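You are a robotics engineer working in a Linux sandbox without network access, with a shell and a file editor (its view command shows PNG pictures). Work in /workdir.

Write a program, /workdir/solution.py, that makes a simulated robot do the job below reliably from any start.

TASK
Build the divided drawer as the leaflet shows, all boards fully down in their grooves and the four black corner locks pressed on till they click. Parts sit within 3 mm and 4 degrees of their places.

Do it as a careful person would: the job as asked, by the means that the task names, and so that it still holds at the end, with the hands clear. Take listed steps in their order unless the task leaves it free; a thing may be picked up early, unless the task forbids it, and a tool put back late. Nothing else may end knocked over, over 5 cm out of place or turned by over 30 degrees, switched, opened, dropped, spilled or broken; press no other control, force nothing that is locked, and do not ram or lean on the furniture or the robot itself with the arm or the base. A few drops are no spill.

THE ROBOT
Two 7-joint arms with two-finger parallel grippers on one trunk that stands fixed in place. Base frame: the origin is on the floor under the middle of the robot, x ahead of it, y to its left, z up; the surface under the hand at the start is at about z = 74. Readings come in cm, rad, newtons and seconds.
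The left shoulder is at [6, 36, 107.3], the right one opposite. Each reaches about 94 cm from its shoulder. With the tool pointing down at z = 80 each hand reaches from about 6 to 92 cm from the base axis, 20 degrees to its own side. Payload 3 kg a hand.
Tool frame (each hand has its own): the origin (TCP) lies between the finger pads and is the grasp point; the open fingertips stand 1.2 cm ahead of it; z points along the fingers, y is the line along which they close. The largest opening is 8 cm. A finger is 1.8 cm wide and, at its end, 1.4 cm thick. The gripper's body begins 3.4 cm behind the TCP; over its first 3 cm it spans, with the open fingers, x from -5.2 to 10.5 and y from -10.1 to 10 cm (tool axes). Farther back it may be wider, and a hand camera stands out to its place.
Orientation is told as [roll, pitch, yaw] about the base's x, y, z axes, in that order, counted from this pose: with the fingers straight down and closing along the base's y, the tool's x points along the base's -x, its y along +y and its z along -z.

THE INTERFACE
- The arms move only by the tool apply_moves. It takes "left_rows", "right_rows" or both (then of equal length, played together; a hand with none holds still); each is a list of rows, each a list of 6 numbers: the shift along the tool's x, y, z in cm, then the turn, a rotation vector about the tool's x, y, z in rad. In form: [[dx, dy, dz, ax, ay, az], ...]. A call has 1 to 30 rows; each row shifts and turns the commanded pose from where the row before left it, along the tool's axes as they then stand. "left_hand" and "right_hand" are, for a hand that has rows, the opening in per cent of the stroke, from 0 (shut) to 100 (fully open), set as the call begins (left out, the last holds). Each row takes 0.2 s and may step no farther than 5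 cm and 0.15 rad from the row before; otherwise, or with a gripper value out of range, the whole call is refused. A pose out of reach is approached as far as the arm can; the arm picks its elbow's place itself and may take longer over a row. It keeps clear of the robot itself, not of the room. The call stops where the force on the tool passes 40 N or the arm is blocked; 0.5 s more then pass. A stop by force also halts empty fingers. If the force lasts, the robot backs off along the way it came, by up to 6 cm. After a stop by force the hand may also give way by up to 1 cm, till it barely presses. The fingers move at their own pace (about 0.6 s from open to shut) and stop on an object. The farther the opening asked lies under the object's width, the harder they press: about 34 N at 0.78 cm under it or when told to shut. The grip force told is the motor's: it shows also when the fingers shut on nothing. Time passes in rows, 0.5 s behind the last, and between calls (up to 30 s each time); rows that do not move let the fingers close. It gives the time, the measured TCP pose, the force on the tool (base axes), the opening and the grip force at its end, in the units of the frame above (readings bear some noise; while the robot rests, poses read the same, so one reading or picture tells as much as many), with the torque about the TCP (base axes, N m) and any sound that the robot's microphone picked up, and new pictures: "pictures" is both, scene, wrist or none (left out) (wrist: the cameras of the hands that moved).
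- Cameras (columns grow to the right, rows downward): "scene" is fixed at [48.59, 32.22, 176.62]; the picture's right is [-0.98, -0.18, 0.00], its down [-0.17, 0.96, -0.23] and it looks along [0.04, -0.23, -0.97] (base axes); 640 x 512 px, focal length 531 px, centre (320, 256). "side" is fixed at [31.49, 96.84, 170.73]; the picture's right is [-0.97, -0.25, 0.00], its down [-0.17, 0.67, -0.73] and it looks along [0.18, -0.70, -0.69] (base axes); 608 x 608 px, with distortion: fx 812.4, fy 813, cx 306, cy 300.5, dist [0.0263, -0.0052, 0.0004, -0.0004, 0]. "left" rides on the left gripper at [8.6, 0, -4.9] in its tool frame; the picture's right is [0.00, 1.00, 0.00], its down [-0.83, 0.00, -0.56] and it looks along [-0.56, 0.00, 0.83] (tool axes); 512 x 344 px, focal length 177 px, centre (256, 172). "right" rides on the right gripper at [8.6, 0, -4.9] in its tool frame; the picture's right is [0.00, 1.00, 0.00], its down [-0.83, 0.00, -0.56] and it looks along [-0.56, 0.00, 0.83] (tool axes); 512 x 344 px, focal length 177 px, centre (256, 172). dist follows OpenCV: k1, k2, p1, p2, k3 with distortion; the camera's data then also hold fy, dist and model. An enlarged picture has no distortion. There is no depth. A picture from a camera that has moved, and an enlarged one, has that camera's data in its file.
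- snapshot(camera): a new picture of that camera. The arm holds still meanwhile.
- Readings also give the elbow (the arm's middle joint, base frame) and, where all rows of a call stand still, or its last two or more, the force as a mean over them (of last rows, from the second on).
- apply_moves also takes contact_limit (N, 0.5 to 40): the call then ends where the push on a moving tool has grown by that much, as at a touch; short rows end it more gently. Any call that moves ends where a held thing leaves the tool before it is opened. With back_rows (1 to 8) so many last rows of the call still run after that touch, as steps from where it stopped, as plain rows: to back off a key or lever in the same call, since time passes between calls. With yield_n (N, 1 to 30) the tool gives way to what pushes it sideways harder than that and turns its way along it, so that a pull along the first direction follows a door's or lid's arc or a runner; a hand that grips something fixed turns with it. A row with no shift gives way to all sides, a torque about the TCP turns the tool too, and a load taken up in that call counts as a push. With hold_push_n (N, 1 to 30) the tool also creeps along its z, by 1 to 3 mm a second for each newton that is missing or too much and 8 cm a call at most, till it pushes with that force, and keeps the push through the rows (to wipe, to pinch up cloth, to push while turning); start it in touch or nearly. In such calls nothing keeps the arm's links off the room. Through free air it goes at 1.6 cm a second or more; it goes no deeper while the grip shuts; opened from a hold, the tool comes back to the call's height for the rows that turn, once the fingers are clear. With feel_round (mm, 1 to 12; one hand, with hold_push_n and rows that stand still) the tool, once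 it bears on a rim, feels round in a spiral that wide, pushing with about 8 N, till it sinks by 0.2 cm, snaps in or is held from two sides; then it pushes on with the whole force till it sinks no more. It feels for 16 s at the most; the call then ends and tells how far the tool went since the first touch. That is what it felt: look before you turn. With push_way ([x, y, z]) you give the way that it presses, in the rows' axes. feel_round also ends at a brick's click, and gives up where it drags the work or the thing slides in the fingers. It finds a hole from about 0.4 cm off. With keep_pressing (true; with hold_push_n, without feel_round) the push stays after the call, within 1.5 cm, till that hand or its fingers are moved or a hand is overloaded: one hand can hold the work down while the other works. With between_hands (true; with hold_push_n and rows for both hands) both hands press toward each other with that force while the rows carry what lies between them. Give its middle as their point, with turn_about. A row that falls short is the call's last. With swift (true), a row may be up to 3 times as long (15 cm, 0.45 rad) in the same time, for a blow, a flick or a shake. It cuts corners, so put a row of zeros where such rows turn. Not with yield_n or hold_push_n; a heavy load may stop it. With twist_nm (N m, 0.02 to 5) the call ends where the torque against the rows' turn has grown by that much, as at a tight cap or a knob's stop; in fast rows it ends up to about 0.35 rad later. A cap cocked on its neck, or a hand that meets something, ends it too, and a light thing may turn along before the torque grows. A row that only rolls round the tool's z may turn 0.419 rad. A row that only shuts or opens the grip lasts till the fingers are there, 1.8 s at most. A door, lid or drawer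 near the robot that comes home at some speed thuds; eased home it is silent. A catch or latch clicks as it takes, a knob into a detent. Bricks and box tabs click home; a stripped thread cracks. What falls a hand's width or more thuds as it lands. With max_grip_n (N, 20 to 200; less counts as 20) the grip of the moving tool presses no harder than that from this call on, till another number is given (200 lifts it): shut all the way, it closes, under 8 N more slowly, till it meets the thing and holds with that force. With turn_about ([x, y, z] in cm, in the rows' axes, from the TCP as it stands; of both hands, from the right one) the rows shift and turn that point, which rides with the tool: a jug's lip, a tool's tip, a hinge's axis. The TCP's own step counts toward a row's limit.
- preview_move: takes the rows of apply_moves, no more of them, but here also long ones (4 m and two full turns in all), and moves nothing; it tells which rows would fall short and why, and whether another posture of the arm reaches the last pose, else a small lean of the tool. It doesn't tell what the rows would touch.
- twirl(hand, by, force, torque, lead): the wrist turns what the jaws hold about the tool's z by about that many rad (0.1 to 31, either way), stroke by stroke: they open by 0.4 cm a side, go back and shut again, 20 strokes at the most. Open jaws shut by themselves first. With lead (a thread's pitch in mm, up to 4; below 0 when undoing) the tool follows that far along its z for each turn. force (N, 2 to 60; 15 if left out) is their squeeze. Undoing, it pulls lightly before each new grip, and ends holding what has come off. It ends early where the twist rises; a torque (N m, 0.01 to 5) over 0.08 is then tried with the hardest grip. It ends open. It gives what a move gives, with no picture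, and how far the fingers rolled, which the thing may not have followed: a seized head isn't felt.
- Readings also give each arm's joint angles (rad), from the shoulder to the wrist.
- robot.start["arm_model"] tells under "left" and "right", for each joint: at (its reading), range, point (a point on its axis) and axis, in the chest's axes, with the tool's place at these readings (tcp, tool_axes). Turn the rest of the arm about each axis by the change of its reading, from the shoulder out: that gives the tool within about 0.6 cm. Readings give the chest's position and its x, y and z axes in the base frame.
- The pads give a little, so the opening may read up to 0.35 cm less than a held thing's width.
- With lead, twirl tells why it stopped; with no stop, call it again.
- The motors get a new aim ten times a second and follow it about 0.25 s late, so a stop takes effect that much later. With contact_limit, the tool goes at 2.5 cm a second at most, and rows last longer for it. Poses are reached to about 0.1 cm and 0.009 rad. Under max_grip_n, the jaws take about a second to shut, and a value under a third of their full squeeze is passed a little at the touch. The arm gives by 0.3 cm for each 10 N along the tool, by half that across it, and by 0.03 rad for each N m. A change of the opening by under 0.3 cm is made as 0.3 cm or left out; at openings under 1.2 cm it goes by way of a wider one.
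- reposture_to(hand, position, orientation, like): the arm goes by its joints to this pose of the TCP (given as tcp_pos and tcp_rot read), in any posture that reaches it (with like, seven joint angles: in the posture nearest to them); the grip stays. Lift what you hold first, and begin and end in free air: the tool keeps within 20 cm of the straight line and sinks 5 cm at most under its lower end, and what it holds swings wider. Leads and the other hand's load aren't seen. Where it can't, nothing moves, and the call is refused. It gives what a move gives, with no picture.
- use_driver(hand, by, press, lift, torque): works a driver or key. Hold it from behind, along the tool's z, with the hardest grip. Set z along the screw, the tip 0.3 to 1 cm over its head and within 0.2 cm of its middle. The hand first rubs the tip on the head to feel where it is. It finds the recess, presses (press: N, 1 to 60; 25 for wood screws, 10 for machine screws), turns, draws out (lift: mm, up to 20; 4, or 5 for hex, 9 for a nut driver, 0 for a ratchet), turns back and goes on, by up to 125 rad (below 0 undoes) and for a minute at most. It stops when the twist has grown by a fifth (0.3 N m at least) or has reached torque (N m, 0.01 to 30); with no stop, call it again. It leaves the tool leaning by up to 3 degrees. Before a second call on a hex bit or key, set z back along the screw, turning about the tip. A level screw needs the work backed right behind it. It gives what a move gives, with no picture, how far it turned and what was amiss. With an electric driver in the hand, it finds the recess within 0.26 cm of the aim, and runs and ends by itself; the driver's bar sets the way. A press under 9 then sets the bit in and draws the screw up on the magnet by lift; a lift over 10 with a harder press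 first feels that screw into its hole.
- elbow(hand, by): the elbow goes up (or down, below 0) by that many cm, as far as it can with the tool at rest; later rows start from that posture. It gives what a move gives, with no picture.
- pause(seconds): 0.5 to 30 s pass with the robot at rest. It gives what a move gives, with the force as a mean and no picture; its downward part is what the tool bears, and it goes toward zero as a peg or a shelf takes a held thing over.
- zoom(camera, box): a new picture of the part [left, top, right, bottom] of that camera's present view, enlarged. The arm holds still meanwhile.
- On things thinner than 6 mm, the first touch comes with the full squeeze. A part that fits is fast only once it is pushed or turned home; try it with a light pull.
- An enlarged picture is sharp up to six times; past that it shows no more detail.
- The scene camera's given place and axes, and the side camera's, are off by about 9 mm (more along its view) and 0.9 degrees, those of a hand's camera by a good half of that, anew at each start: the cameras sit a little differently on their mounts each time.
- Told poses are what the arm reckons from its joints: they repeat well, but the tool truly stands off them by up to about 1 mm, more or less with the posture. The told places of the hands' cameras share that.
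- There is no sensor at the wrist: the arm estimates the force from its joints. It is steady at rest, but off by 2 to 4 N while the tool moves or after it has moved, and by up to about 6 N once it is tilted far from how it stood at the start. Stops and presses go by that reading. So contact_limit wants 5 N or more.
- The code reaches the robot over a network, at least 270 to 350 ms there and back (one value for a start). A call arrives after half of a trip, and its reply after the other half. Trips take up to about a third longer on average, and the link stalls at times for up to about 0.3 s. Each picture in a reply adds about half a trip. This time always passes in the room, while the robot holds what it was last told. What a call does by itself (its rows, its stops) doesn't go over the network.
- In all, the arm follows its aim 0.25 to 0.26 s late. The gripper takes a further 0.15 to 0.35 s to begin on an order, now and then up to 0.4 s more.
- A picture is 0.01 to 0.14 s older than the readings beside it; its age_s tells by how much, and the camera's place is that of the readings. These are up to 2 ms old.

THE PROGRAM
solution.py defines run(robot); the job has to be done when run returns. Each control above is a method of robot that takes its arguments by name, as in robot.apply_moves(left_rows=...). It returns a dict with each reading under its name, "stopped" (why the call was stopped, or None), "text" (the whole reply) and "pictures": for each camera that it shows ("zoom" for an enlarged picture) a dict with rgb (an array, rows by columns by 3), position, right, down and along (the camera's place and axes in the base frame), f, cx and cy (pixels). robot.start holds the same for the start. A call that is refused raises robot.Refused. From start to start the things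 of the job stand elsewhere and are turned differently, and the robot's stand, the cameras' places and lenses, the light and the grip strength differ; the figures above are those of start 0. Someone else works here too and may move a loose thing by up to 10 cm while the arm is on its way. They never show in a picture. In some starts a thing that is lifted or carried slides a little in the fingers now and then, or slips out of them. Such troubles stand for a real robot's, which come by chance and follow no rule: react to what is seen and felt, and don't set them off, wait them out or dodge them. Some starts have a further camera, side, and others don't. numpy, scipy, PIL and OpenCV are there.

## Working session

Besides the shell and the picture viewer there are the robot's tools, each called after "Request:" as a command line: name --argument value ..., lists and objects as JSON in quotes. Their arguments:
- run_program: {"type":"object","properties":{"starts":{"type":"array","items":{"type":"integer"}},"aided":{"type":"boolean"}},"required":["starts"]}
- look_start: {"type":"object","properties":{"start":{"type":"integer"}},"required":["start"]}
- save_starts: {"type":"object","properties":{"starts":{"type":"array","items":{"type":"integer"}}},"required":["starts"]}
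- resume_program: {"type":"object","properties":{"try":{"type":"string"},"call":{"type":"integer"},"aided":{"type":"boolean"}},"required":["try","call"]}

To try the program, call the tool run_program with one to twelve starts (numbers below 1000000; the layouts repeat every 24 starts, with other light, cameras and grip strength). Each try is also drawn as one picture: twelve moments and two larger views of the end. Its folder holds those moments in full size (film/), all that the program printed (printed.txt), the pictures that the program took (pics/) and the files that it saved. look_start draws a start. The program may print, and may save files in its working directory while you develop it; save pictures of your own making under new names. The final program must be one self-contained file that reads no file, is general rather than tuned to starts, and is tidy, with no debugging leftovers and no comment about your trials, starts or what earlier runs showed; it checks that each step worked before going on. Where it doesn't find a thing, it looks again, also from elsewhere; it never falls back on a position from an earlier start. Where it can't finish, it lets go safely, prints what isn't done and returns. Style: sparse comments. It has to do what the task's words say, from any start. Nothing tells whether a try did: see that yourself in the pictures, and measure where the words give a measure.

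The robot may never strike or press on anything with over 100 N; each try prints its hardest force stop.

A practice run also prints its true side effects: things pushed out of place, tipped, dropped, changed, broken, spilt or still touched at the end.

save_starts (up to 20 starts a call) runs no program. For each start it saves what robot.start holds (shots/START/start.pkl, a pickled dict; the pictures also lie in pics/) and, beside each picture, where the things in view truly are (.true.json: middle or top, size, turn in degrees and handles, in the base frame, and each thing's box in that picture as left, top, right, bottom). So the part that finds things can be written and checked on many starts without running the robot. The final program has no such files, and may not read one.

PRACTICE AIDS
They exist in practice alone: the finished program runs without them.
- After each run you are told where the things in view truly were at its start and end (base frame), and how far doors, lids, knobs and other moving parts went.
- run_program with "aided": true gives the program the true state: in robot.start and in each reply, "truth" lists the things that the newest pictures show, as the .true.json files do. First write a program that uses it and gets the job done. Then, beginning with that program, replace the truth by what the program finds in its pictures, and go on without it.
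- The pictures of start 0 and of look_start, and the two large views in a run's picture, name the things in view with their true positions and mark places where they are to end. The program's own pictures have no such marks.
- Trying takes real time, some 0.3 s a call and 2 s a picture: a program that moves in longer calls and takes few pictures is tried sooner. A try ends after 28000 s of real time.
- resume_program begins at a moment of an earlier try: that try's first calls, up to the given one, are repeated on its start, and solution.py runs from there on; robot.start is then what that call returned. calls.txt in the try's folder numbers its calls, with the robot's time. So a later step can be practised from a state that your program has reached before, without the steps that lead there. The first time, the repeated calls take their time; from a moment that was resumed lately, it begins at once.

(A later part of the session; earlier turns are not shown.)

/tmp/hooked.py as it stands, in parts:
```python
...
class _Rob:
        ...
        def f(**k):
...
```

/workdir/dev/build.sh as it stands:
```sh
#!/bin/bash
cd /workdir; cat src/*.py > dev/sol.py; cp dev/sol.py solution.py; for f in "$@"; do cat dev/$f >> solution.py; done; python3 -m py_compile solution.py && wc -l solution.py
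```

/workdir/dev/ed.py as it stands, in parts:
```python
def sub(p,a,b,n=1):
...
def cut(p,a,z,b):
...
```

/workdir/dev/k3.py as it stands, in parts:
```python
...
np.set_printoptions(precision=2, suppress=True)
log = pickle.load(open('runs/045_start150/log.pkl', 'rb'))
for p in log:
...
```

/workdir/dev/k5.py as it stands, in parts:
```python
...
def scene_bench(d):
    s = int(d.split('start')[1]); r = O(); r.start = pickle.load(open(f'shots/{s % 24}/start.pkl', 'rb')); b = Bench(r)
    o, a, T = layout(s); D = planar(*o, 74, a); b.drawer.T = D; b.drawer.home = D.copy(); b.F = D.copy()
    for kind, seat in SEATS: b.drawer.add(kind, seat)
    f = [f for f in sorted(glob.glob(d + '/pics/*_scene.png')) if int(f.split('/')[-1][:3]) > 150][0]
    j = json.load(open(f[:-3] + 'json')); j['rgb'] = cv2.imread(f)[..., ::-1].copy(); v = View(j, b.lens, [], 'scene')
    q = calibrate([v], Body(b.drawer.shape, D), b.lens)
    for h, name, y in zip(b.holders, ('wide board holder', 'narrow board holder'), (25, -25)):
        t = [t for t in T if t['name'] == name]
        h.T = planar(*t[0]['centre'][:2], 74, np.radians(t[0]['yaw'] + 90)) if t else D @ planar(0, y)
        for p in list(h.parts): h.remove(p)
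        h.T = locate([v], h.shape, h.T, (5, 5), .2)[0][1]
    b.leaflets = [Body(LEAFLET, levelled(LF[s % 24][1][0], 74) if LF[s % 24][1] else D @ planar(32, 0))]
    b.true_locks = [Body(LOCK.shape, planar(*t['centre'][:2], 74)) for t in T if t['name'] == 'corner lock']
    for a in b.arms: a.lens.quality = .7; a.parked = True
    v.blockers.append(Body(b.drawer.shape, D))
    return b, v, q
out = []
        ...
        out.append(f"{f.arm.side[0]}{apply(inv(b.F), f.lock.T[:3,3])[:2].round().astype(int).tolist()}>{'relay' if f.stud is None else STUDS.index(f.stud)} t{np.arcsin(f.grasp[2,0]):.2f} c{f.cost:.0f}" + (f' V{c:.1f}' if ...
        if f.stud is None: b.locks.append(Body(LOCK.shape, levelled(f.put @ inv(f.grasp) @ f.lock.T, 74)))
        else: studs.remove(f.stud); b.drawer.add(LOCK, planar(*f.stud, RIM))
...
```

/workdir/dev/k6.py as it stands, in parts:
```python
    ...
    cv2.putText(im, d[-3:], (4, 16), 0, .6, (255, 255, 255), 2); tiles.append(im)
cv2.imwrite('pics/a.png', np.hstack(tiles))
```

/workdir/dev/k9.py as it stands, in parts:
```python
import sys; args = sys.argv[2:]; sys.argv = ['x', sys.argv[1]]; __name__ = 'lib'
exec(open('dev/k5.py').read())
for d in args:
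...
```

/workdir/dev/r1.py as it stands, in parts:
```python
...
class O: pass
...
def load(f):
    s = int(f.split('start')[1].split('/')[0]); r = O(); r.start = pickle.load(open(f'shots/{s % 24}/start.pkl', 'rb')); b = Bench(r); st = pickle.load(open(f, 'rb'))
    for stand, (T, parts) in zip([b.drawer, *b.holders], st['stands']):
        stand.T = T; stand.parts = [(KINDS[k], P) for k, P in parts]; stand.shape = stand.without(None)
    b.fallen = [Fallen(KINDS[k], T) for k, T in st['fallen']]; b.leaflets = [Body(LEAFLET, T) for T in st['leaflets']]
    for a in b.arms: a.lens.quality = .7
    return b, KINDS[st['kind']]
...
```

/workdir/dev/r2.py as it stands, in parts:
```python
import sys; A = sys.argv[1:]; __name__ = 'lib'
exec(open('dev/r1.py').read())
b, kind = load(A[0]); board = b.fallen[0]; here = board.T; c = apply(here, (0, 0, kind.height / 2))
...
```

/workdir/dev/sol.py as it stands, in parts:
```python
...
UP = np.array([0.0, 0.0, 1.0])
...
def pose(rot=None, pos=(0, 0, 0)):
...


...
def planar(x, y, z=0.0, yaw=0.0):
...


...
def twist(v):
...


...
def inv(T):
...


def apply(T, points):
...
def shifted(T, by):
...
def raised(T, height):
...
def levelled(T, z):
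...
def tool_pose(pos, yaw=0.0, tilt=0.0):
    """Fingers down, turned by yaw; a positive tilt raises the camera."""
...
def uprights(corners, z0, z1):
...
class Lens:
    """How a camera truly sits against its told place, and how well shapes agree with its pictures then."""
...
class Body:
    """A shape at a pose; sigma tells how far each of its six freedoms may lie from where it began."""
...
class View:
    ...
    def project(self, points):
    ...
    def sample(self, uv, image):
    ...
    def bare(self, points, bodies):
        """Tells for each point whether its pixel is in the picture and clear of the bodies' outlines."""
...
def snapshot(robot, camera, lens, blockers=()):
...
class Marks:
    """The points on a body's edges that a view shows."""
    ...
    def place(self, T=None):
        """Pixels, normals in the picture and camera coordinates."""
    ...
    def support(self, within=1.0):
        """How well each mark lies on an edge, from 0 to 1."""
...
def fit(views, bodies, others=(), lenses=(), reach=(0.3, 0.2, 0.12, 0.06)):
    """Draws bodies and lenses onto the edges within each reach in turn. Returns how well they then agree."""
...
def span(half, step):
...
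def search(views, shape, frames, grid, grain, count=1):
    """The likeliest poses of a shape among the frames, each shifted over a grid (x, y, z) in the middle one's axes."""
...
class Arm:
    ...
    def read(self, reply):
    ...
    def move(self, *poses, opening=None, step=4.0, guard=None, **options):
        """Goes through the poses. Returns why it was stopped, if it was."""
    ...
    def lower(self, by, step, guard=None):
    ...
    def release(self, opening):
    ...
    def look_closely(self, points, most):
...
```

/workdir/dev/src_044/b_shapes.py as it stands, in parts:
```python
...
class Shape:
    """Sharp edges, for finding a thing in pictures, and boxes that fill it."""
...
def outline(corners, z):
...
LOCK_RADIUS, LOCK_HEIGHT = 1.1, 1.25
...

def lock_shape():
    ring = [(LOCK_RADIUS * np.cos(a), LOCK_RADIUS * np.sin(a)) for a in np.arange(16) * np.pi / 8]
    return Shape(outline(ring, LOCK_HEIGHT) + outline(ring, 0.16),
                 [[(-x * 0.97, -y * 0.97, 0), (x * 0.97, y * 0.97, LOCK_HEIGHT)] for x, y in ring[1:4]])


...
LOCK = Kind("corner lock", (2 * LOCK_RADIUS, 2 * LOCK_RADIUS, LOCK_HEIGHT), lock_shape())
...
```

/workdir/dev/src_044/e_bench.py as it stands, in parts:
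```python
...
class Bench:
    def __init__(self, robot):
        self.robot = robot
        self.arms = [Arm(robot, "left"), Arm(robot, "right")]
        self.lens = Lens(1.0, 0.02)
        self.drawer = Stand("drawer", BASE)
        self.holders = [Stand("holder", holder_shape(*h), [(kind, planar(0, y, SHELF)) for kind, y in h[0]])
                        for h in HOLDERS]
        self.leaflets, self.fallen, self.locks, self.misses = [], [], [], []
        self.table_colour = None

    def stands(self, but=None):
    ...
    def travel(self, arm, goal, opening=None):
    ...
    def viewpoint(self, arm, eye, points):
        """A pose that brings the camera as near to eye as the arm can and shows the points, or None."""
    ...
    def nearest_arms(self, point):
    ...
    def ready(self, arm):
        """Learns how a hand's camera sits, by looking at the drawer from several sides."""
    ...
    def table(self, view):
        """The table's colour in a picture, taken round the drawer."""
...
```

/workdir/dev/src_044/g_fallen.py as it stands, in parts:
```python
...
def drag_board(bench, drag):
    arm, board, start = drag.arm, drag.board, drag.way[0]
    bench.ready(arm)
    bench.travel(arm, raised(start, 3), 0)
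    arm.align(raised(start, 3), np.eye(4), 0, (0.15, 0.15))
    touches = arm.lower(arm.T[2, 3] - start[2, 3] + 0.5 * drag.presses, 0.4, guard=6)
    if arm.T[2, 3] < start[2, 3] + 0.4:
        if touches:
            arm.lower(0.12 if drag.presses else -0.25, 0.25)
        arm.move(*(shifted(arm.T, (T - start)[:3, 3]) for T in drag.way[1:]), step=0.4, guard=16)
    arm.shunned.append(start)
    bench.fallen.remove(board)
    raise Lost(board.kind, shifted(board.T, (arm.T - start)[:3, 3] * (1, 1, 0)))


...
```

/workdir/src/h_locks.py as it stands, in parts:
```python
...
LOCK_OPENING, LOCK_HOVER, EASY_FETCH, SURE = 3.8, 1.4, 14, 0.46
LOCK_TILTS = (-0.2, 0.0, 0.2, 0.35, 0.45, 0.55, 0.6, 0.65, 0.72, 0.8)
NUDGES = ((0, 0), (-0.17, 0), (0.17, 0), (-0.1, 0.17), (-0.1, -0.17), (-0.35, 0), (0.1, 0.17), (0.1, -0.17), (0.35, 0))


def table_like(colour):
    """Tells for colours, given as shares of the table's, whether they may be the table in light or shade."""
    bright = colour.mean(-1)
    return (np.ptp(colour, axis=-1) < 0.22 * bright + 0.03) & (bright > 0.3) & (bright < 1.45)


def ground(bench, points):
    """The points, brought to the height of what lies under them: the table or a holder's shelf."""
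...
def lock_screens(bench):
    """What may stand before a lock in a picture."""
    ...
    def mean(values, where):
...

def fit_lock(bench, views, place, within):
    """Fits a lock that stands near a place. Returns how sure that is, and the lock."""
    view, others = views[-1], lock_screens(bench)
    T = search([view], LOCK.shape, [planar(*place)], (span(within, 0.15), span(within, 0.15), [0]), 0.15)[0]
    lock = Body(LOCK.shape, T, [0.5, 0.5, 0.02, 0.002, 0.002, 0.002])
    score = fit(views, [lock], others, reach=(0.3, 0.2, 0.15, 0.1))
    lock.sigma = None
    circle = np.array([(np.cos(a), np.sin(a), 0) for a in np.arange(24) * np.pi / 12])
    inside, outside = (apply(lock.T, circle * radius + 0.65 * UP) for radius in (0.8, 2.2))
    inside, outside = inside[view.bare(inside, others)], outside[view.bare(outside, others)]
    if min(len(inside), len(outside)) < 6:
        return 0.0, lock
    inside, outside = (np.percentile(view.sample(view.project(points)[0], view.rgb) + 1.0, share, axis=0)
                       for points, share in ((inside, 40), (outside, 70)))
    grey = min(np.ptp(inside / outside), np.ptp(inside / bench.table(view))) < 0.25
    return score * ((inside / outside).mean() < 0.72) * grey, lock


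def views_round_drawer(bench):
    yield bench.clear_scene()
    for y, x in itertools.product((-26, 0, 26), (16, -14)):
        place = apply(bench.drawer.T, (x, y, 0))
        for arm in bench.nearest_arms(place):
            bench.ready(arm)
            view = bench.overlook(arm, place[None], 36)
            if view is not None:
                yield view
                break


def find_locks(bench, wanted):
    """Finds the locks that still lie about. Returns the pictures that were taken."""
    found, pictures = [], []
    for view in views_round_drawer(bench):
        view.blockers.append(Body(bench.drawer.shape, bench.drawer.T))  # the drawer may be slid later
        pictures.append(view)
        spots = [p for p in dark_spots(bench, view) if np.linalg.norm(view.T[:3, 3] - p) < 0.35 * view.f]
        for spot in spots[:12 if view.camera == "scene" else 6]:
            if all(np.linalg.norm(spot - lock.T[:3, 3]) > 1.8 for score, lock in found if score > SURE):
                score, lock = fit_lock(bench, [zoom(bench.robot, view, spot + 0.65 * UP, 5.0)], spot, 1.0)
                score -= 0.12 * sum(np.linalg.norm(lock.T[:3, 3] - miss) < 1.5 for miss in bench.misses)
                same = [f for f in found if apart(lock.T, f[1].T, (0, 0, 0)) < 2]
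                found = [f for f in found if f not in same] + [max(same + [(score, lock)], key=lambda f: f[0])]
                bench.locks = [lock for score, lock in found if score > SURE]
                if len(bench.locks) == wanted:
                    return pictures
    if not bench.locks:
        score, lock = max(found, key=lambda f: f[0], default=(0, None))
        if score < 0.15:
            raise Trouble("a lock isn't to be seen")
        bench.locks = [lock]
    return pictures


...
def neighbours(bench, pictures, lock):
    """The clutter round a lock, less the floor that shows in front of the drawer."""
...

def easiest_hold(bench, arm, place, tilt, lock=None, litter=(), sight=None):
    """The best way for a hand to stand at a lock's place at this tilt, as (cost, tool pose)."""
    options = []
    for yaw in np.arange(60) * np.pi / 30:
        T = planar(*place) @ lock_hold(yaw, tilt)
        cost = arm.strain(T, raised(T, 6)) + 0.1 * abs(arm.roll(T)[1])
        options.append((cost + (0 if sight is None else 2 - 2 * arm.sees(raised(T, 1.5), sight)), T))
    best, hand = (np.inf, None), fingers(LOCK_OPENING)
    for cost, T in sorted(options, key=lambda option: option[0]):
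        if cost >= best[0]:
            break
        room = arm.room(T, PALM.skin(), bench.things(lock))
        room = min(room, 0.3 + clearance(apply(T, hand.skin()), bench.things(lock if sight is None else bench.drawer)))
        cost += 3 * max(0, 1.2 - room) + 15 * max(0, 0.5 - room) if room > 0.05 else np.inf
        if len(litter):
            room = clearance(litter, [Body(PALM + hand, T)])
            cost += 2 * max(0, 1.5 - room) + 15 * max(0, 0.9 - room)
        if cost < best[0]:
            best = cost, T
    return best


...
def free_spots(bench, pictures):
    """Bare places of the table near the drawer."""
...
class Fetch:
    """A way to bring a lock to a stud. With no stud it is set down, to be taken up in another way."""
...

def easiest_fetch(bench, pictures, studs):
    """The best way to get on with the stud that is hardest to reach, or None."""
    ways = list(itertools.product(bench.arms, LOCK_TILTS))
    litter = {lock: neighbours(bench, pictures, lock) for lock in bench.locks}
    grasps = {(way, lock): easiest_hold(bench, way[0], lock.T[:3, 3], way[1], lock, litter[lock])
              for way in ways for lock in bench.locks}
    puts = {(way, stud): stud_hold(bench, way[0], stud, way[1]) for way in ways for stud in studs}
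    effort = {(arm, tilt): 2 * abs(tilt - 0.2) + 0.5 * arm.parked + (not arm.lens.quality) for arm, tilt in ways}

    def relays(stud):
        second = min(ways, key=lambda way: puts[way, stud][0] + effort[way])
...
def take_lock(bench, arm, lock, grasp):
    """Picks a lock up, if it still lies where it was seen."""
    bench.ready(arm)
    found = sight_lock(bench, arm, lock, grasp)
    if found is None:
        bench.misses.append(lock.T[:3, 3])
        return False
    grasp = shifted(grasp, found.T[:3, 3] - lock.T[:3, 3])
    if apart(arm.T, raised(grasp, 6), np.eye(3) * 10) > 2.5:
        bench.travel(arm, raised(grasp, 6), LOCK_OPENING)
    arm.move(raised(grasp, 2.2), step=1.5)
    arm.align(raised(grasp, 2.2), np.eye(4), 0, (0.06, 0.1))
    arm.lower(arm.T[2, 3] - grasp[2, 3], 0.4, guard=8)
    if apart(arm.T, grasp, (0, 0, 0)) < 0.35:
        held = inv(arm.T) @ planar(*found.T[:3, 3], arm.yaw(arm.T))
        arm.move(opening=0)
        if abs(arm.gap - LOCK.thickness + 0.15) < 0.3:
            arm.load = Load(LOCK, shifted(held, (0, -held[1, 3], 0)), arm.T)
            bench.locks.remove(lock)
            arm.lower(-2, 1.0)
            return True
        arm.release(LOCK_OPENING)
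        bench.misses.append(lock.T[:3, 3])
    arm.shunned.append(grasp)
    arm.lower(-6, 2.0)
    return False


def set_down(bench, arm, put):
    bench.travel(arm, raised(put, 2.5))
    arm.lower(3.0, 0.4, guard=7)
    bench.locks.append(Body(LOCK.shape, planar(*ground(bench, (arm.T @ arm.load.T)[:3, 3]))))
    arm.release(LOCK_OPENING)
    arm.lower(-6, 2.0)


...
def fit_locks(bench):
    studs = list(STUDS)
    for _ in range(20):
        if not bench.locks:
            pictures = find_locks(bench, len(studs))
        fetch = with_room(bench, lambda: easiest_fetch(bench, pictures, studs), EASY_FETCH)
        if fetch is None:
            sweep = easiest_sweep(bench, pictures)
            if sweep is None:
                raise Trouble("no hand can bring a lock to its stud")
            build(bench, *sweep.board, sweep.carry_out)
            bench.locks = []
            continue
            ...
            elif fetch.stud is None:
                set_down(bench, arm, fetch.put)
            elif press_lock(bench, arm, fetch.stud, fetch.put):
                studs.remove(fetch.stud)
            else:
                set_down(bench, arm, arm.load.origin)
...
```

```bash
cd /workdir && for f in runs/02[345]_*/trace.txt runs/043_*/trace.txt; do grep -q "RESCUE drag" $f || continue; echo "== $f"; grep -E "RESCUE drag|   truth" $f | sed -E 's/^\[([0-9]+) [0-9]+\]/\1/; s/ +/ /g; s/RESCUE drag (left|right) \([^)]*\)//; s/truth [a-z]+ [a-z]+//; s/ERR.*//' | awk '{printf "%s |", $0} END{print ""}' | cut -c1-900; done; grep -n "hold_push\|mean force" src/*.py dev/*.py | head -5 | cut -c1-140; sed -n '92,97p' runs/046_start300/calls.txt
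```

```text
== runs/023_start2/trace.txt
55  [52.2, 29.1, 76.5] yaw -176.0 tilt 90  |55  [-0.1 1.5 -0. ] 0.2 |67  [52.2, 30.5, 76.5] yaw -174.0 tilt 90  |120  [-0. 1.4 0.1] 0.2 |132  [51.0, 24.8, 76.7] yaw 0.0 tilt 18  |196  [52.6, 21.7, 76.7] yaw 0.0 tilt 18  |264  [52.5, -3.1, 80.5] yaw 0.0 tilt 10  |316  [52.4, 3.4, 77.1] yaw 0.0 tilt 0  |336  [52.2, -3.7, 80.5] yaw -3.0 tilt 90  |
== runs/024_start12/trace.txt
36  [62.6, 4.5, 79.3] yaw -114.0 tilt 95  |138  [63.4, 5.5, 78.2] yaw -67.0 tilt 90  |255  [69.9, -13.1, 74.3] yaw 0.0 tilt 90  |255 RESCUE drag NONE |
== runs/024_start3/trace.txt
72  [59.3, -31.5, 77.5] yaw -90.0 tilt 0  |91  [44.6, -48.7, 75.8] yaw 0.0 tilt 135  |91  [-9. -0. 0.] 1.3 |107  [37.9, -48.3, 75.5] yaw 3.0 tilt 124  |107  [-0.2 4.2 2.3] 1.1 |119  [37.9, -47.9, 75.4] yaw 2.0 tilt 120  |119 RESCUE drag NONE |262  [49.0, -24.9, 79.1] yaw -58.0 tilt 72  |328  [46.2, -47.6, 75.3] yaw 0.0 tilt 61  |328  [-9. -0.1 0. ] 2.7 |339  [46.2, -47.6, 75.3] yaw 0.0 tilt 61  |339  [-9. -0. -0.] 2.7 |354  [46.7, -47.6, 75.3] yaw 0.0 tilt 61  |354  [-9. -0. 0.] 2.9 |365  [46.7, -47.6, 75.3] yaw 0.0 tilt 62  |365 RESCUE drag NONE |
== runs/025_start12/trace.txt
43  [59.5, 3.6, 77.1] yaw -90.0 tilt 0  |72  [75.3, 18.9, 82.8] yaw -146.0 tilt 8  |140  [72.8, 23.6, 76.7] yaw -1.0 tilt 18  |221  [69.8, -15.1, 77.6] yaw -8.0 tilt 6  |287  [69.4, -12.6, 76.3] yaw 4.0 tilt 0  |287  push [ 9.5 0.6 -0. ] 2.4 |299  [78.6, -11.9, 76.3] yaw 4.0 tilt 0  |
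== runs/025_start3/trace.txt
92  [44.2, -13.7, 76.2] yaw -4.0 tilt 90  |92  press [-9. 0.6 0. ] 2.3 |105  [36.9, -13.1, 76.0] yaw -3.0 tilt 90  |201  [47.6, -48.6, 75.7] yaw 0.0 tilt 47  |201  push [-9.5 -0. 0. ] 3.0 |213  [38.5, -48.6, 75.6] yaw 1.0 tilt 51  |288  [46.2, -49.9, 78.2] yaw 1.0 tilt 0  |334  [46.7, -47.1, 76.3] yaw 1.0 tilt 0  |334  push [-9.5 -0.1 0. ] 2.6 |346  [37.6, -47.2, 76.3] yaw 1.0 tilt 0  |
== runs/043_start146/trace.txt
85  [51.6, 15.3, 82.2] yaw -23.0 tilt 5  |175  [53.9, -3.1, 79.3] yaw 51.0 tilt 73  |282  [51.9, -12.3, 76.3] yaw 2.0 tilt 0  |282  push [-9.5 -0.3 -0. ] 3.0 |294  [42.7, -12.5, 76.3] yaw 2.0 tilt 0  |
== runs/043_start147/trace.txt
64  [59.4, -31.2, 80.4] yaw -90.0 tilt 4  |136  [43.2, -38.1, 78.7] yaw 41.0 tilt 90  |248  [47.6, -46.7, 76.3] yaw 4.0 tilt 0  |248  push [6.5 0.4 0. ] 8.6 |260  [53.4, -46.4, 76.3] yaw 4.0 tilt 0  |281  [53.5, -46.3, 76.3] yaw 4.0 tilt 0  |281 RESCUE drag NONE |382  [46.8, -53.8, 78.2] yaw -1.0 tilt 0  |404  [46.7, -53.9, 78.2] yaw -1.0 tilt 0  |
== runs/043_start148/trace.txt
38  [34.3, -41.2, 82.2] yaw -90.0 tilt 6  |223  [47.2, -50.7, 80.1] yaw -4.0 tilt 90  |238  [47.2, -50.7, 80.1] yaw -4.0 tilt 90  |238  press [0.1 1.5 0. ] 1.2 |251  [47.4, -49.4, 80.1] yaw -6.0 tilt 90  |331  [47.1, -51.0, 82.0] yaw -3.0 tilt 3  |
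src/d_arm.py:37:        self.force = np.array(reply.get(self.side + "_mean force") or reply[self.side + "_wrist_force"])
dev/fallback_028.py:670:        self.force = np.array(reply.get(self.side + "_mean force") or reply[self.side + "_wrist_force"])
dev/final_035.py:676:        self.force = np.array(reply.get(self.side + "_mean force") or reply[self.side + "_wrist_force"])
dev/final_038.py:676:        self.force = np.array(reply.get(self.side + "_mean force") or reply[self.side + "_wrist_force"])
dev/final_044.py:676:        self.force = np.array(reply.get(self.side + "_mean force") or reply[self.side + "_wrist_force"])
92 282.2 s apply_moves
93 282.5 s snapshot
94 303.6 s apply_moves
95 306.6 s apply_moves
96 308.0 s apply_moves
97 310.2 s apply_moves
```

```bash
cd /workdir && cat > dev/t_drag.py <<'EOF'

def run(robot):
    class R:
        Refused = robot.Refused
        def __getattr__(s, n): return getattr(robot, n)
    r = R(); r.start = dict(robot.snapshot(camera='left')); r.start['pictures'] = dict(r.start['pictures'], right=robot.snapshot(camera='right')['pictures']['right'])
    arm = Arm(r, 'left')
    def where():
        tr = robot.snapshot(camera='left')['truth']; tr = tr['things'] if isinstance(tr, dict) else tr
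        t = [t for t in tr if t['name'] == 'drawer back'][0]; return np.array(t['centre']), t['yaw']
    for push, way in ((6, (1.5, 0)), (12, (0, 3.5)), (20, (0, -3.5)), (20, (-1.5, 0)), (28, (1.5, 0))):
        c, yaw = where()
        T = tool_pose((c[0], c[1], 75.2), np.radians(177 - 180), -0.4) @ planar(-0.9, 0, -1.2)
        arm.move(raised(T, 8), raised(T, 1.0), opening=0)
        arm.lower(1.5, 0.15, guard=6); f0 = arm.force.copy(); a = arm.T.copy()
        down = (arm.T[:3, :3].T @ -UP).tolist()
        s = arm.move(arm.T, arm.T, shifted(arm.T, (*way, 0)), step=0.4, hold_push_n=push, push_way=down)
        f1 = arm.force.copy(); went = (arm.T - a)[:3, 3]
        arm.lower(-8, 2.0); c1, yaw1 = where()
        print(push, way, 'went', went.round(2), 'board', (c1 - c).round(1), yaw1 - yaw, f0, f1, s)
EOF
dev/build.sh t_drag.py
```

```text
2441 solution.py
```

Request:
resume_program --try "runs/046_start300" --call 93 --aided true

```text
start 300: the program crashed; ended at 284 s after 2 calls; force stops 0; side effects: none; picture: runs/047_start300/film.png
truly, at the start (base frame, cm): drawer front middle [73.2, 35.9, 77.6], turned 178.0 degrees; drawer back middle [73.0, 30.2, 77.2], turned 178.0 degrees; long divider middle [72.9, 26.5, 76.8], turned -2.0 degrees; long divider middle [72.8, 23.1, 76.8], turned -2.0 degrees; long divider middle [69.3, -18.5, 76.8], turned 6.0 degrees; short divider middle [69.7, -22.0, 76.8], turned 6.0 degrees; short divider middle [70.1, -25.5, 76.8], turned 6.0 degrees; short divider middle [70.5, -29.0, 76.8], turned 6.0 degrees; corner lock middle [56.7, -4.2, 74.6], turned -129.0 degrees; corner lock middle [54.2, -24.6, 74.6], turned -76.0 degrees; corner lock middle [55.1, -10.5, 74.6], turned -130.0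 degrees; corner lock middle [87.6, -28.9, 74.6], turned 125.0 degrees; wide board holder middle [73.0, 29.0, 74.9], turned -92.0 degrees; narrow board holder middle [69.9, -23.8, 74.9], turned -84.0 degrees; drawer base middle [73.3, 3.6, 77.4], turned -90.0 degrees; blue valve middle [83.0, -38.5, 76.7], turned -90.0 degrees
truly, at the end (base frame, cm): drawer front middle [55.5, 3.6, 77.1], turned -90.0 degrees; drawer back middle [85.8, 8.3, 74.6], turned -93.0 degrees; long divider middle [72.9, 26.5, 76.8], turned -2.0 degrees; long divider middle [72.8, 23.1, 76.8], turned -2.0 degrees; long divider middle [69.3, -18.5, 76.8], turned 6.0 degrees; short divider middle [69.7, -22.0, 76.8], turned 6.0 degrees; short divider middle [70.1, -25.5, 76.8], turned 6.0 degrees; short divider middle [70.5, -29.0, 76.8], turned 6.0 degrees; corner lock middle [54.5, -4.2, 74.6], turned -127.0 degrees; corner lock middle [54.2, -24.6, 74.6], turned -76.0 degrees; corner lock middle [54.5, -10.5, 74.6], turned -128.0 degrees; corner lock middle [87.6, -28.9, 74.6], turned 125.0 degrees; drawer base middle [69.5, 3.6, 77.4], turned -90.0 degrees; wide board holder middle [73.0, 29.0, 74.9], turned -92.0 degrees; drawer leaflet middle [103.0, -2.2, 87.3], turned -107.0 degrees; narrow board holder middle [69.9, -23.8, 74.9], turned -84.0 degrees
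truly, parts that move: jack crank turns from 0 (shut) to 5400 (open) degrees: -0 at the start, -0 to -0 on the way, -0 at the end
Traceback (most recent call last):
  File "solution.py", line 2428, in run
    arm = Arm(r, 'left')
  File "solution.py", line 662, in __init__
    self.shoulder = np.array(robot.start["chest position"]) + (6, 36 * self.sign, 0)
                             ~~~~~~~~~~~^^^^^^^^^^^^^^^^^^
KeyError: 'chest position'
```

```bash
cd /workdir && sed -i "s/r.start = dict(robot.snapshot(camera='left')); r.start\['pictures'\] = dict(r.start\['pictures'\], /r.start = dict(robot.pause(seconds=.5)); r.start['chest position'] = [0, 0, 107.3]; r.start['pictures'] = dict(robot.snapshot(camera='left')['pictures'], /" dev/t_drag.py && dev/build.sh t_drag.py
```

```text
2441 solution.py
```

Request:
resume_program --try "runs/046_start300" --call 93 --aided true

```text
start 300: the program ran to its end; ended at 334 s after 33 calls; force stops 0; side effects: none; picture: runs/048_start300/film.png
truly, at the start (base frame, cm): drawer front middle [73.2, 35.9, 77.6], turned 178.0 degrees; drawer back middle [73.0, 30.2, 77.2], turned 178.0 degrees; long divider middle [72.9, 26.5, 76.8], turned -2.0 degrees; long divider middle [72.8, 23.1, 76.8], turned -2.0 degrees; long divider middle [69.3, -18.5, 76.8], turned 6.0 degrees; short divider middle [69.7, -22.0, 76.8], turned 6.0 degrees; short divider middle [70.1, -25.5, 76.8], turned 6.0 degrees; short divider middle [70.5, -29.0, 76.8], turned 6.0 degrees; corner lock middle [56.7, -4.2, 74.6], turned -129.0 degrees; corner lock middle [54.2, -24.6, 74.6], turned -76.0 degrees; corner lock middle [55.1, -10.5, 74.6], turned -130.0 degrees; corner lock middle [87.6, -28.9, 74.6], turned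 125.0 degrees; wide board holder middle [73.0, 29.0, 74.9], turned -92.0 degrees; narrow board holder middle [69.9, -23.8, 74.9], turned -84.0 degrees; drawer base middle [73.3, 3.6, 77.4], turned -90.0 degrees; blue valve middle [83.0, -38.5, 76.7], turned -90.0 degrees
truly, at the end (base frame, cm): drawer front middle [55.5, 3.6, 77.1], turned -90.0 degrees; drawer back middle [87.4, 9.1, 74.6], turned -100.0 degrees; long divider middle [72.6, 27.5, 76.8], turned 3.0 degrees; long divider middle [72.7, 24.1, 76.8], turned 4.0 degrees; long divider middle [69.3, -18.5, 76.8], turned 6.0 degrees; short divider middle [69.7, -22.0, 76.8], turned 6.0 degrees; short divider middle [70.1, -25.5, 76.8], turned 6.0 degrees; short divider middle [70.5, -29.0, 76.8], turned 6.0 degrees; corner lock middle [54.5, -4.2, 74.6], turned -127.0 degrees; corner lock middle [54.2, -24.6, 74.6], turned -76.0 degrees; corner lock middle [54.5, -10.5, 74.6], turned -128.0 degrees; corner lock middle [87.6, -28.9, 74.6], turned 125.0 degrees; drawer leaflet middle [103.0, -2.2, 87.3], turned -107.0 degrees; drawer base middle [69.5, 3.6, 77.4], turned -90.0 degrees; wide board holder middle [72.4, 30.0, 74.9], turned -87.0 degrees; narrow board holder middle [69.9, -23.8, 74.9], turned -84.0 degrees
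6 (1.5, 0) went [ 1.48 -0.03  0.02] board [1.3 0.  0. ] -4.0 [-2.9  0.2  2.3] [-6.42  0.38  6.93] None
12 (0, 3.5) went [0.12 3.19 0.03] board [0.2 3.1 0. ] 0.0 [-1.4  0.1  2.1] [ 1.34 -5.59 11.33] None
20 (0, -3.5) went [ 0.27 -2.25 -0.03] board [ 0.2 -2.2  0. ] 0.0 [-3.2  0.7  3.3] [-6.   7.4 19.4] None
20 (-1.5, 0) went [-0.82  0.03 -0.01] board [-0.8  0.1  0. ] 0.0 [-3.3  0.2  1.9] [ 4.4  2.  19.8] None
28 (1.5, 0) went [ 0.94 -0.23 -0.02] board [ 0.7 -0.2  0. ] -3.0 [-1.3 -1.5  2.5] [-9.3  2.5 23.5] None
```

```bash
cd /workdir && python3 - <<'EOF'
exec(open('dev/ed.py').read())
sub('src/g_fallen.py','''    touches = arm.lower(arm.T[2, 3] - start[2, 3] + 0.5 * drag.presses, 0.4, guard=6)
    if arm.T[2, 3] < start[2, 3] + 0.4:
        if touches:
            arm.lower(0.12 if drag.presses else -0.25, 0.25)
        arm.move(*(shifted(arm.T, (T - start)[:3, 3]) for T in drag.way[1:]), step=0.4, guard=16)
''','''    touches = arm.lower(arm.T[2, 3] - start[2, 3] + 0.5 * drag.presses, 0.2, guard=6)
    if arm.T[2, 3] < start[2, 3] + 0.4:
        if touches and not drag.presses:
            arm.lower(-0.25, 0.25)
        manner = {"hold_push_n": 8, "push_way": (-arm.T[2, :3]).tolist()} if drag.presses else {"guard": 16}
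        arm.move(*(shifted(arm.T, (T - start)[:3, 3]) for T in drag.way[:1] + drag.way), step=0.4, **manner)
''')
EOF
grep -vE "pic [0-9]|align|joints" runs/046_start305/trace.txt | sed -E 's/^\[([0-9]+) [0-9]+\]/\1/; s/ +/ /g' | awk '$1>262 && $1<300' | cut -c1-190; grep "pic .* lock" runs/046_start305/trace.txt | tr '\n' ' '
```

```text
265 press_lock True
265 PLAN lock right (70.48,-28.83,74.00,0.00) grasp (70.70,-28.46,75.64,-120.00) tilt 0.45 stud (11.8, 14.05) (61.00,22.81,81.59,-6.00) slack 8.6 4.4 cost 2.0
272 fit_lock [ 70.483 -28.834 74.002] 0.53 (70.39,-28.84,74.01,0.00)
274 guarded -2.15 went [ 0.02 0.07 -2.15] z 75.65 F [-1.59 1.29 2.9 ] gap 3.82 
275 guarded 0 went [ 0. -0.01 0.01] z 75.66 F [-1.68 1.29 2.99] gap 0.0 
277 take_lock False 3.82
279 spots scene [[64.4, -21.1], [90.2, -17.6], [42.2, 8.4], [52.2, -4.1], [47.7, 12.2], [67.4, -13.3], [61.4, 25.7], [45.2, 9.9], [84.7, 4.4], [54.7, -6.1]]
280 fit_lock [ 64.445 -21.077 74. ] 0.61 (64.61,-21.09,74.00,0.00)
281 fit_lock [ 90.195 -17.577 74. ] 0.63 (90.26,-17.42,74.00,0.00)
281 PLAN lock right (64.61,-21.09,74.00,0.00) grasp (65.00,-21.27,75.64,156.00) tilt 0.45 stud (11.8, 14.05) (61.00,22.81,81.59,-6.00) slack 11.2 4.4 cost 2.1
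286 fit_lock [ 64.606 -21.091 74.001] 0.6 (64.58,-21.02,74.01,0.00)
288 guarded -2.2 went [ 0.07 0.01 -2.18] z 75.67 F [0.05 2.18 2.57] gap 3.82 
289 guarded 0 went [0. 0. 0.01] z 75.68 F [0.03 2.13 2.74] gap 2.09 
290 take_lock True 2.09
294 gauge_lock [0. 0. 0.] 0.43
294 track drawer True [ 0.004 -0.068 0.003 0.006 -0.006 0.002] 1.05
297 guarded -1.6 went [ 0.09 -0.01 -1.11] z 82.04 F [-0.4 -2.2 2.5] gap 2.09 STOP
298 guarded -0.25 went [ 0.01 0.01 -0.01] z 82.03 F [-1.37 -3.28 6.68] gap 2.09 
299 guarded -0.25 went [ 0.01 0. -0.01] z 82.02 F [-2.54 -4.94 10.4 ] gap 2.09 
[221 98] pic 21 lock [222 98] pic 22 lock [223 98] pic 23 lock [224 98] pic 24 lock [229 112] pic 25 lock [248 121] pic 27 lock [272 124] pic 29 lock [280 125] pic 30 lock [281 125] pic 31 lock [286 130] pic 32 lock [307 132] pic 34 lock 
```

```bash
cd /workdir && cat dev/drop.py; for d in runs/04[23]_* runs/03[2-4]_*; do [ -f $d/trace.txt ] && echo "$d drops=$(grep -c DROPPED $d/trace.txt) $(grep 'Not done' $d/printed.txt | cut -c1-80)"; done
```

```text
# ======================= deliberate drops
import random
_RND = random.Random()
_ins = insert_board
def insert_board(bench, arm, seat, in_doubt):
    n = len(bench.drawer.parts)
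    if 'plan' not in _DROP:
        _RND.seed(str(bench.robot.start['left_tcp_pos']) + SALT); _DROP['plan'] = set(_RND.sample(AMONG, NDROP))
    if n in _DROP['plan'] and not in_doubt:
        _DROP['plan'].discard(n)
        goal = bench.drawer.T @ levelled(seat, HOVER) @ inv(arm.load.T); bench.use(arm)
        way = bench.route(arm, arm.T, goal, arm.skin())[1]; load = arm.load
        rows = arm.rows(way, 3.0); k = min(len(rows), _RND.randint(2, len(rows) + 1)); more = _RND.randint(0, 3)
        if MODE == 'gap':
            rows = arm.rows(way, 1.0); ys = [abs((inv(bench.drawer.T) @ T @ load.T)[1, 3]) for T in arm.steps([arm.T, *way], 1.0)]
            lim = _RND.uniform(15, 19.5); k = max(6, next(i for i, y in enumerate(ys) if y < lim)); more = 0
        for i in range(0, k, 30): arm.read(bench.robot.apply_moves(**{arm.side + '_rows': rows[i:min(k, i + 30)]}))
        arm.read(bench.robot.apply_moves(**{arm.side + '_rows': rows[k:k + more] + [[0.0] * 6], arm.side + '_hand': 100 * (arm.gap + 1.0) / 8}))
        arm.load = None; arm.lower(-3, 1.5); arm.move(opening=0); _p('drop at', k, 'of', len(rows)); _DROP['now'] = 1
        try: raise Lost(load.kind, raised(arm.T, -3) @ load.T)
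        finally: _DROP['now'] = 0
    return _ins(bench, arm, seat, in_doubt)
def fit_locks(bench): pass
SALT, NDROP, MODE, AMONG = 'c', 3, 'route', [0, 1, 2, 3, 4, 5, 6, 7]
runs/042_start141 drops=0 
runs/042_start142 drops=0 
runs/042_start143 drops=0 
runs/042_start144 drops=0 
runs/043_start145 drops=3 
runs/043_start146 drops=3 
runs/043_start147 drops=3 
runs/043_start148 drops=3 
runs/032_start90 drops=0 
runs/032_start91 drops=0 
runs/032_start92 drops=0 
runs/032_start93 drops=0 
runs/032_start94 drops=0 
runs/032_start95 drops=0 
runs/033_start120 drops=0 
runs/033_start121 drops=0 
runs/033_start122 drops=0 
runs/033_start123 drops=0 
runs/033_start124 drops=0 
runs/033_start125 drops=0 
runs/033_start126 drops=0 
runs/033_start127 drops=0 
runs/034_start128 drops=3 
runs/034_start129 drops=1 Not done: the front isn't to be seen. Parts not fitted: {'front': 1, 'back': 1, 
runs/034_start130 drops=3 
runs/034_start131 drops=3 
runs/034_start132 drops=3 
runs/034_start133 drops=3 
```

```bash
cd /workdir && rm -rf dev/src_048 && cp -r src dev/src_048 && python3 - <<'EOF'
exec(open('dev/ed.py').read())
sub('src/b_shapes.py','''def lock_shape():
    ring = [(LOCK_RADIUS * np.cos(a), LOCK_RADIUS * np.sin(a)) for a in np.arange(16) * np.pi / 8]
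''','''def circle(radius):
    return [(radius * np.cos(a), radius * np.sin(a)) for a in np.arange(16) * np.pi / 8]


def lock_shape():
    ring = circle(LOCK_RADIUS)
''')
sub('src/e_bench.py','''        self.table_colour = None
''','''        self.table_colour, self.lock_fell = None, False
''')
p='src/h_locks.py'
sub(p,'''NUDGES = (''','''TURNING_TILTS = (-0.45, -0.1, 0.2, 0.5, 0.8)
NUDGES = (''')
sub(p,'''def table_like(''','''class Lock(Body):
    """A loose lock: the place under its middle, and the way that its closed face points."""

    def __init__(self, place, top=UP):
        super().__init__(LOCK.shape, planar(*place))
        self.place, self.top = np.array(place), top


def table_like(''')
cut(p,'def fit_lock(','def views_round_drawer','''def fit_lock(bench, views, place, within):
    """Fits a lock that stands near a place or, once one fell, may lie there. Returns how sure that is, and the lock."""
    view, others, near, middle = views[-1], lock_screens(bench), span(within, 0.15), (0, 0, LOCK_HEIGHT / 2)
    T = search([view], LOCK.shape, [planar(*place)], (near, near, [0]), 0.15)[0]
    bodies = [Body(LOCK.shape, T, [0.5, 0.5, 0.02, 0.002, 0.002, 0.002])]
    if bench.lock_fell:
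        lying = twist([-LOCK_HEIGHT / 2, 0, LOCK_RADIUS, 0, np.pi / 2, 0])
        frames = [planar(*place, yaw) @ lying for yaw in np.arange(24) * np.pi / 12]
        bodies += [Body(LOCK.shape, T, [0.02, 0.5, 0.5, 0.2, 0.002, 0.002])
                   for T in search([view], LOCK.shape, frames, ([0], near, near), 0.15, 3)]
    score, T = max(((fit(views, [body], others, reach=(0.3, 0.2, 0.15, 0.1)) + 0.05 * body.T[2, 2] - 0.05, body.T)
                    for body in bodies), key=lambda f: f[0])
    lock = Lock((*apply(T, middle)[:2], place[2]), T[:3, 2])
    inside, outside = (apply(frame, np.insert(circle(radius), 2, 0.65, axis=1))
                       for frame, radius in ((T, 0.8), (lock.T, 2.2)))
    inside, outside = inside[view.bare(inside, others)], outside[view.bare(outside, others)]
    if min(len(inside), len(outside)) < 4:
        return 0.0, lock
    inside, outside = (np.percentile(view.sample(view.project(points)[0], view.rgb) + 1.0, share, axis=0)
                       for points, share in ((inside, 40), (outside, 70)))
    grey = min(np.ptp(inside / outside), np.ptp(inside / bench.table(view))) < 0.25
    return score * ((inside / outside).mean() < 0.72) * grey, lock


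def shows_hole(view, lock, face):
    """Tells whether the face of a lock that points this way has the hole."""
    centre = lock.place + (UP * LOCK_HEIGHT if face[2] > 0.5 else UP * LOCK_RADIUS + face * LOCK_HEIGHT / 2)
    T = pose(Rotation.align_vectors([face], [UP])[0].as_matrix(), centre)
    hole = Body(Shape(outline(circle(0.33), 0)), T, [0.3, 0.3, 0.01, 0.002, 0.002, 0.002])
    return fit([view], [hole], reach=(0.25, 0.15, 0.1, 0.06)) > 0.3


def examine_lock(bench, lock):
    """Looks closely at one face of a lock, to learn which way up it lies. Returns the lock as it is seen."""
    point = lock.place[None] + UP
    for arm in bench.nearest_arms(lock.place):
        aside = lock.top * (1, 1, 0) * np.sign(lock.top @ (arm.shoulder - lock.place) * 1.0)
        goal = bench.viewpoint(arm, lock.place + 17 * UP + 12 * aside, point)
        if goal is not None:
            bench.ready(arm)
            bench.travel(arm, goal)
            views = arm.look_closely(point, 5.0)
            lock = fit_lock(bench, views, lock.place, 1.2)[1]
            face = lock.top * np.sign(lock.top @ (views[0].T[:3, 3] - point[0]))
            return Lock(lock.place, -face if shows_hole(views[-1], lock, face) else face)
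    return lock


''')
s=open(p).read()
s=s.replace('lock.T[:3, 3]','lock.place').replace('found.T[:3, 3]','found.place')
open(p,'w').write(s)
sub(p,"np.sign(lock.top @ (arm.shoulder - lock.place) * 1.0)","np.sign(lock.top @ (arm.shoulder - lock.place))")
sub(p,'''def easiest_hold(bench, arm, place, tilt, lock=None, litter=(), sight=None):''','''def easiest_hold(bench, arm, place, tilt, lock=None, litter=(), sight=None, yaws=None):''')
sub(p,'''    for yaw in np.arange(60) * np.pi / 30:''','''    for yaw in yaws or np.arange(60) * np.pi / 30:''')
sub(p,'''def easiest_fetch(bench, pictures, studs):
    """The best way to get on with the stud that is hardest to reach, or None."""
''','''def easiest_turn(bench, pictures, lock):
    """The best way to turn a lock toward upright, by setting it down with the hand at another tilt, or None."""
    lying, litter, plans = lock.top[2] > -0.5, neighbours(bench, pictures, lock), []
    spots = sorted(free_spots(bench, pictures), key=lambda p: -min(abs(apply(inv(bench.drawer.T), p)[1]), 21)
                   + 0.2 * min(np.linalg.norm(arm.shoulder - p) for arm in bench.arms))[:8]
    for arm, second in itertools.product(bench.arms, TURNING_TILTS):
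        down, put = min((easiest_hold(bench, arm, spot, second, lock) for spot in [lock.place] + spots),
                        key=lambda found: found[0])
        for first in TURNING_TILTS:
            yaws = [np.arctan2(lock.top[1], lock.top[0]) + np.pi * (second > first)] if lying else None
            cost, grasp = easiest_hold(bench, arm, lock.place, first, lock, litter, yaws=yaws)
            short = abs(second - first) < (0.85 if lying else 1.2)
            plans.append(Fetch(cost + down + 20 * short - abs(second - first), arm, lock, grasp, put))
    return min((plan for plan in plans if np.isfinite(plan.cost)), key=lambda plan: plan.cost, default=None)


def easiest_fetch(bench, pictures, studs):
    """The best way to get on with the stud that is hardest to reach, or None."""
    for lock in bench.locks:
        if lock.top[2] < 0.5:
            return easiest_turn(bench, pictures, lock)
''')
sub(p,'''    bench.locks.append(Body(LOCK.shape, planar(*ground(bench, (arm.T @ arm.load.T)[:3, 3]))))
''','''    bench.locks.append(Lock(ground(bench, (arm.T @ arm.load.T)[:3, 3])))
''')
sub(p,'''            pictures = find_locks(bench, len(studs))
''','''            pictures = find_locks(bench, len(studs))
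            if bench.lock_fell:
                bench.locks = [examine_lock(bench, lock) for lock in bench.locks]
''')
sub(p,'''                set_down(bench, arm, fetch.put)
''','''                set_down(bench, arm, fetch.put)
                if fetch.lock.top[2] < 0.5:
                    bench.locks = []
''')
sub(p,'''            arm.release(LOCK_OPENING)
            bench.locks = []
''','''            arm.release(LOCK_OPENING)
            bench.locks, bench.lock_fell = [], True
''')
sub(p,'for _ in range(20):\n        if not bench.locks','for _ in range(24):\n        if not bench.locks')
sub('dev/k5.py',"Body(LOCK.shape, planar(*t['centre'][:2], 74))","Lock((*t['centre'][:2], 74))")
sub('dev/k5.py',"Body(LOCK.shape, levelled(f.put @ inv(f.grasp) @ f.lock.T, 74))","Lock(levelled(f.put @ inv(f.grasp) @ f.lock.T, 74)[:3, 3])")
EOF
cat > dev/k10.py <<'EOF'
import sys; A = sys.argv[1:]; __name__ = 'lib'
exec(open('dev/r1.py').read())
src = open('src/h_locks.py').read(); a = src.index('def shows_hole'); exec(src[a:src.index('def examine_lock')].replace(' > 0.3\n', '\n'))
for d in A:
    L = pickle.load(open(d + '/log.pkl', 'rb')); s = int(d.split('start')[1]); r = O(); r.start = pickle.load(open(f'shots/{s % 24}/start.pkl', 'rb')); b = Bench(r); b.lock_fell = True; out = []
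    for i, p in enumerate(L):
        if 'zoom' not in str(L[i].get('cam')) and p['f'] < 450 or p['f'] < 450 or L[i - 1]['f'] > 450 and p['cam'] != 'scene' and 0: continue
        if p['cam'] == 'scene' and p['f'] < 1500: continue
        cam = p['cam']; lens = Lens(1, 1); lens.T = p['slens'] if cam == 'scene' else p['tool'][cam][2]
        if cam != 'scene' and p['tool'][cam][3] is not None: continue
        for st, T in zip([b.drawer, *b.holders], p['stands']): st.T = T
        v = View(p, lens); tr = p['truth']; tr = tr['things'] if isinstance(tr, dict) else tr or []
        for t in tr:
            c = np.array(t['centre'])
            if 'lock' not in t['name'] or c[2] > 76 or np.linalg.norm(v.project(c)[0] - (v.width / 2, v.height / 2)) > 70: continue
            b.table_colour = np.median(v.rgb.reshape(-1, 3), axis=0) + 1
            sc, lock = fit_lock(b, [v], np.r_[c[:2] + (.3, -.2), 74], 1.0); face = lock.top * np.sign(lock.top @ (v.T[:3, 3] - c))
            out.append('%s%d:%s%.2f e%.1f h%.2f' % (cam[0], t['tilt'], 'S' if lock.top[2] < .5 else 'U', sc, np.linalg.norm(lock.place[:2] - c[:2]), shows_hole(v, lock, face)))
    print(d[-3:], ' | '.join(out))
EOF
python3 dev/k10.py runs/045_start150 runs/045_start151 runs/045_start152 runs/046_start305
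```

```text
150 s0:U0.65 e0.2 h0.00 | s0:U0.61 e0.1 h0.00 | r0:U0.46 e0.1 h0.03 | r0:U0.55 e0.1 h0.07 | r0:U0.50 e0.1 h0.05 | r0:U0.57 e0.1 h0.06 | r0:U0.53 e0.1 h0.04 | r0:U0.52 e0.1 h0.04 | r0:U0.56 e0.1 h0.03 | r0:U0.60 e0.0 h0.02 | r0:U0.59 e0.1 h0.04 | r90:S0.33 e0.2 h0.36 | r0:U0.52 e0.1 h0.04 | r0:U0.42 e0.1 h0.08 | r0:U0.51 e0.2 h0.25 | r0:U0.53 e0.2 h0.04 | r0:U0.54 e0.1 h0.10 | r0:U0.44 e0.1 h0.02 | r0:U0.49 e0.0 h0.01 | r0:U0.46 e0.0 h0.10 | r90:S0.37 e0.1 h0.05
151 s0:U0.68 e0.2 h0.09 | s0:U0.63 e0.1 h0.18 | s0:U0.63 e0.1 h0.16 | s0:U0.64 e0.1 h0.22 | r0:U0.61 e0.1 h0.04 | r0:U0.56 e0.0 h0.04 | r0:U0.63 e0.1 h0.01 | r0:U0.62 e0.1 h0.02 | r0:U0.63 e0.1 h0.01 | r180:U0.54 e0.1 h0.34 | r0:U0.58 e0.1 h0.03 | r0:U0.58 e0.1 h0.06 | r0:U0.52 e0.1 h0.02 | r180:U0.59 e0.0 h0.41 | l0:U0.52 e0.1 h0.13 | l180:U0.54 e0.1 h0.40 | r0:U0.50 e0.1 h0.04 | r180:U0.55 e0.1 h0.44
152 s0:U0.64 e0.1 h0.00 | s0:U0.61 e0.1 h0.00 | l0:U0.50 e0.0 h0.13 | l0:U0.00 e0.4 h0.12
305 s0:U0.62 e0.1 h0.00 | s0:U0.59 e0.1 h0.14 | s0:U0.63 e0.0 h0.14 | s0:U0.60 e0.1 h0.13 | l0:U0.34 e0.1 h0.11 | l0:U0.47 e0.1 h0.11 | r0:U0.47 e0.1 h0.10 | s0:U0.61 e0.0 h0.17 | s0:U0.63 e0.1 h0.00 | r0:U0.53 e0.1 h0.10 | r0:U0.49 e0.0 h0.18
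```

```bash
cd /workdir && cat > dev/k11.py <<'EOF'
import sys; A = sys.argv[1:]; __name__ = 'lib'
exec(open('dev/r1.py').read())
L = pickle.load(open('runs/045_start150/log.pkl', 'rb')); tiles = []
for p in L:
    if p['f'] < 450 or p['cam'] == 'scene': continue
    lens = Lens(1, 1); lens.T = p['tool'][p['cam']][2]; v = View(p, lens); tr = p['truth']; tr = tr['things'] if isinstance(tr, dict) else tr or []
    for t in tr:
        c = np.array(t['centre'])
        if 'lock' not in t['name'] or t['tilt'] != 90 or np.linalg.norm(v.project(c)[0] - (v.width / 2, v.height / 2)) > 70: continue
        for shape in (LOCK.shape, Shape(outline(circle(1.1), 0) + outline(circle(1.1), 1.12) + outline(circle(.98), 1.25) + uprights([(0, 1.1), (0, -1.1)], 0, 1.1), LOCK.shape.boxes), Shape(outline(circle(1.1), 0) + outline(circle(1.0), 1.25) + uprights([(0, 1.1), (0, -1.1)], 0, 1.1), LOCK.shape.boxes)):
            near = span(1, .15); lying = twist([-LOCK_HEIGHT / 2, 0, LOCK_RADIUS, 0, np.pi / 2, 0]); frames = [planar(*c[:2], 74, yaw) @ lying for yaw in np.arange(24) * np.pi / 12]
            bodies = [Body(shape, T, [0.02, 0.5, 0.5, 0.2, 0.002, 0.002]) for T in search([v], shape, frames, ([0], near, near), 0.15, 3)]
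            sc = [fit([v], [b], reach=(0.3, 0.2, 0.15, 0.1)) for b in bodies]; b = bodies[int(np.argmax(sc))]; print(np.round(sc, 2), b.T[:3, 2])
            k = 3; u = v.project(c)[0].round().astype(int); im = cv2.resize((255 * (v.rgb[u[1] - 70:u[1] + 70, u[0] - 70:u[0] + 70, ::-1] / 255.) ** .6).astype('uint8'), None, fx=k, fy=k, interpolation=cv2.INTER_CUBIC)
            m = Marks(v, b)
            for q, w in zip(m.place()[0], m.support(1.4)): cv2.circle(im, tuple(np.int32((q - u + 70.5) * k)), 2, (0, 255, 0) if w > .4 else (0, 0, 255), -1)
            tiles.append(im)
cv2.imwrite('pics/a.png', np.vstack([np.hstack(tiles[i:i + 3]) for i in range(0, len(tiles), 3)]))
EOF
python3 dev/k11.py
```

```text
[0.18 0.33 0.16] [-0.24  0.97  0.  ]
[0.38 0.45 0.09] [ 0.28 -0.96  0.  ]
[0.54 0.52 0.22] [ 0.32 -0.95 -0.  ]
[0.42 0.42 0.31] [0.73 0.68 0.  ]
[0.44 0.46 0.24] [ 0.74  0.68 -0.  ]
[0.42 0.4  0.18] [ 0.74  0.67 -0.  ]
```

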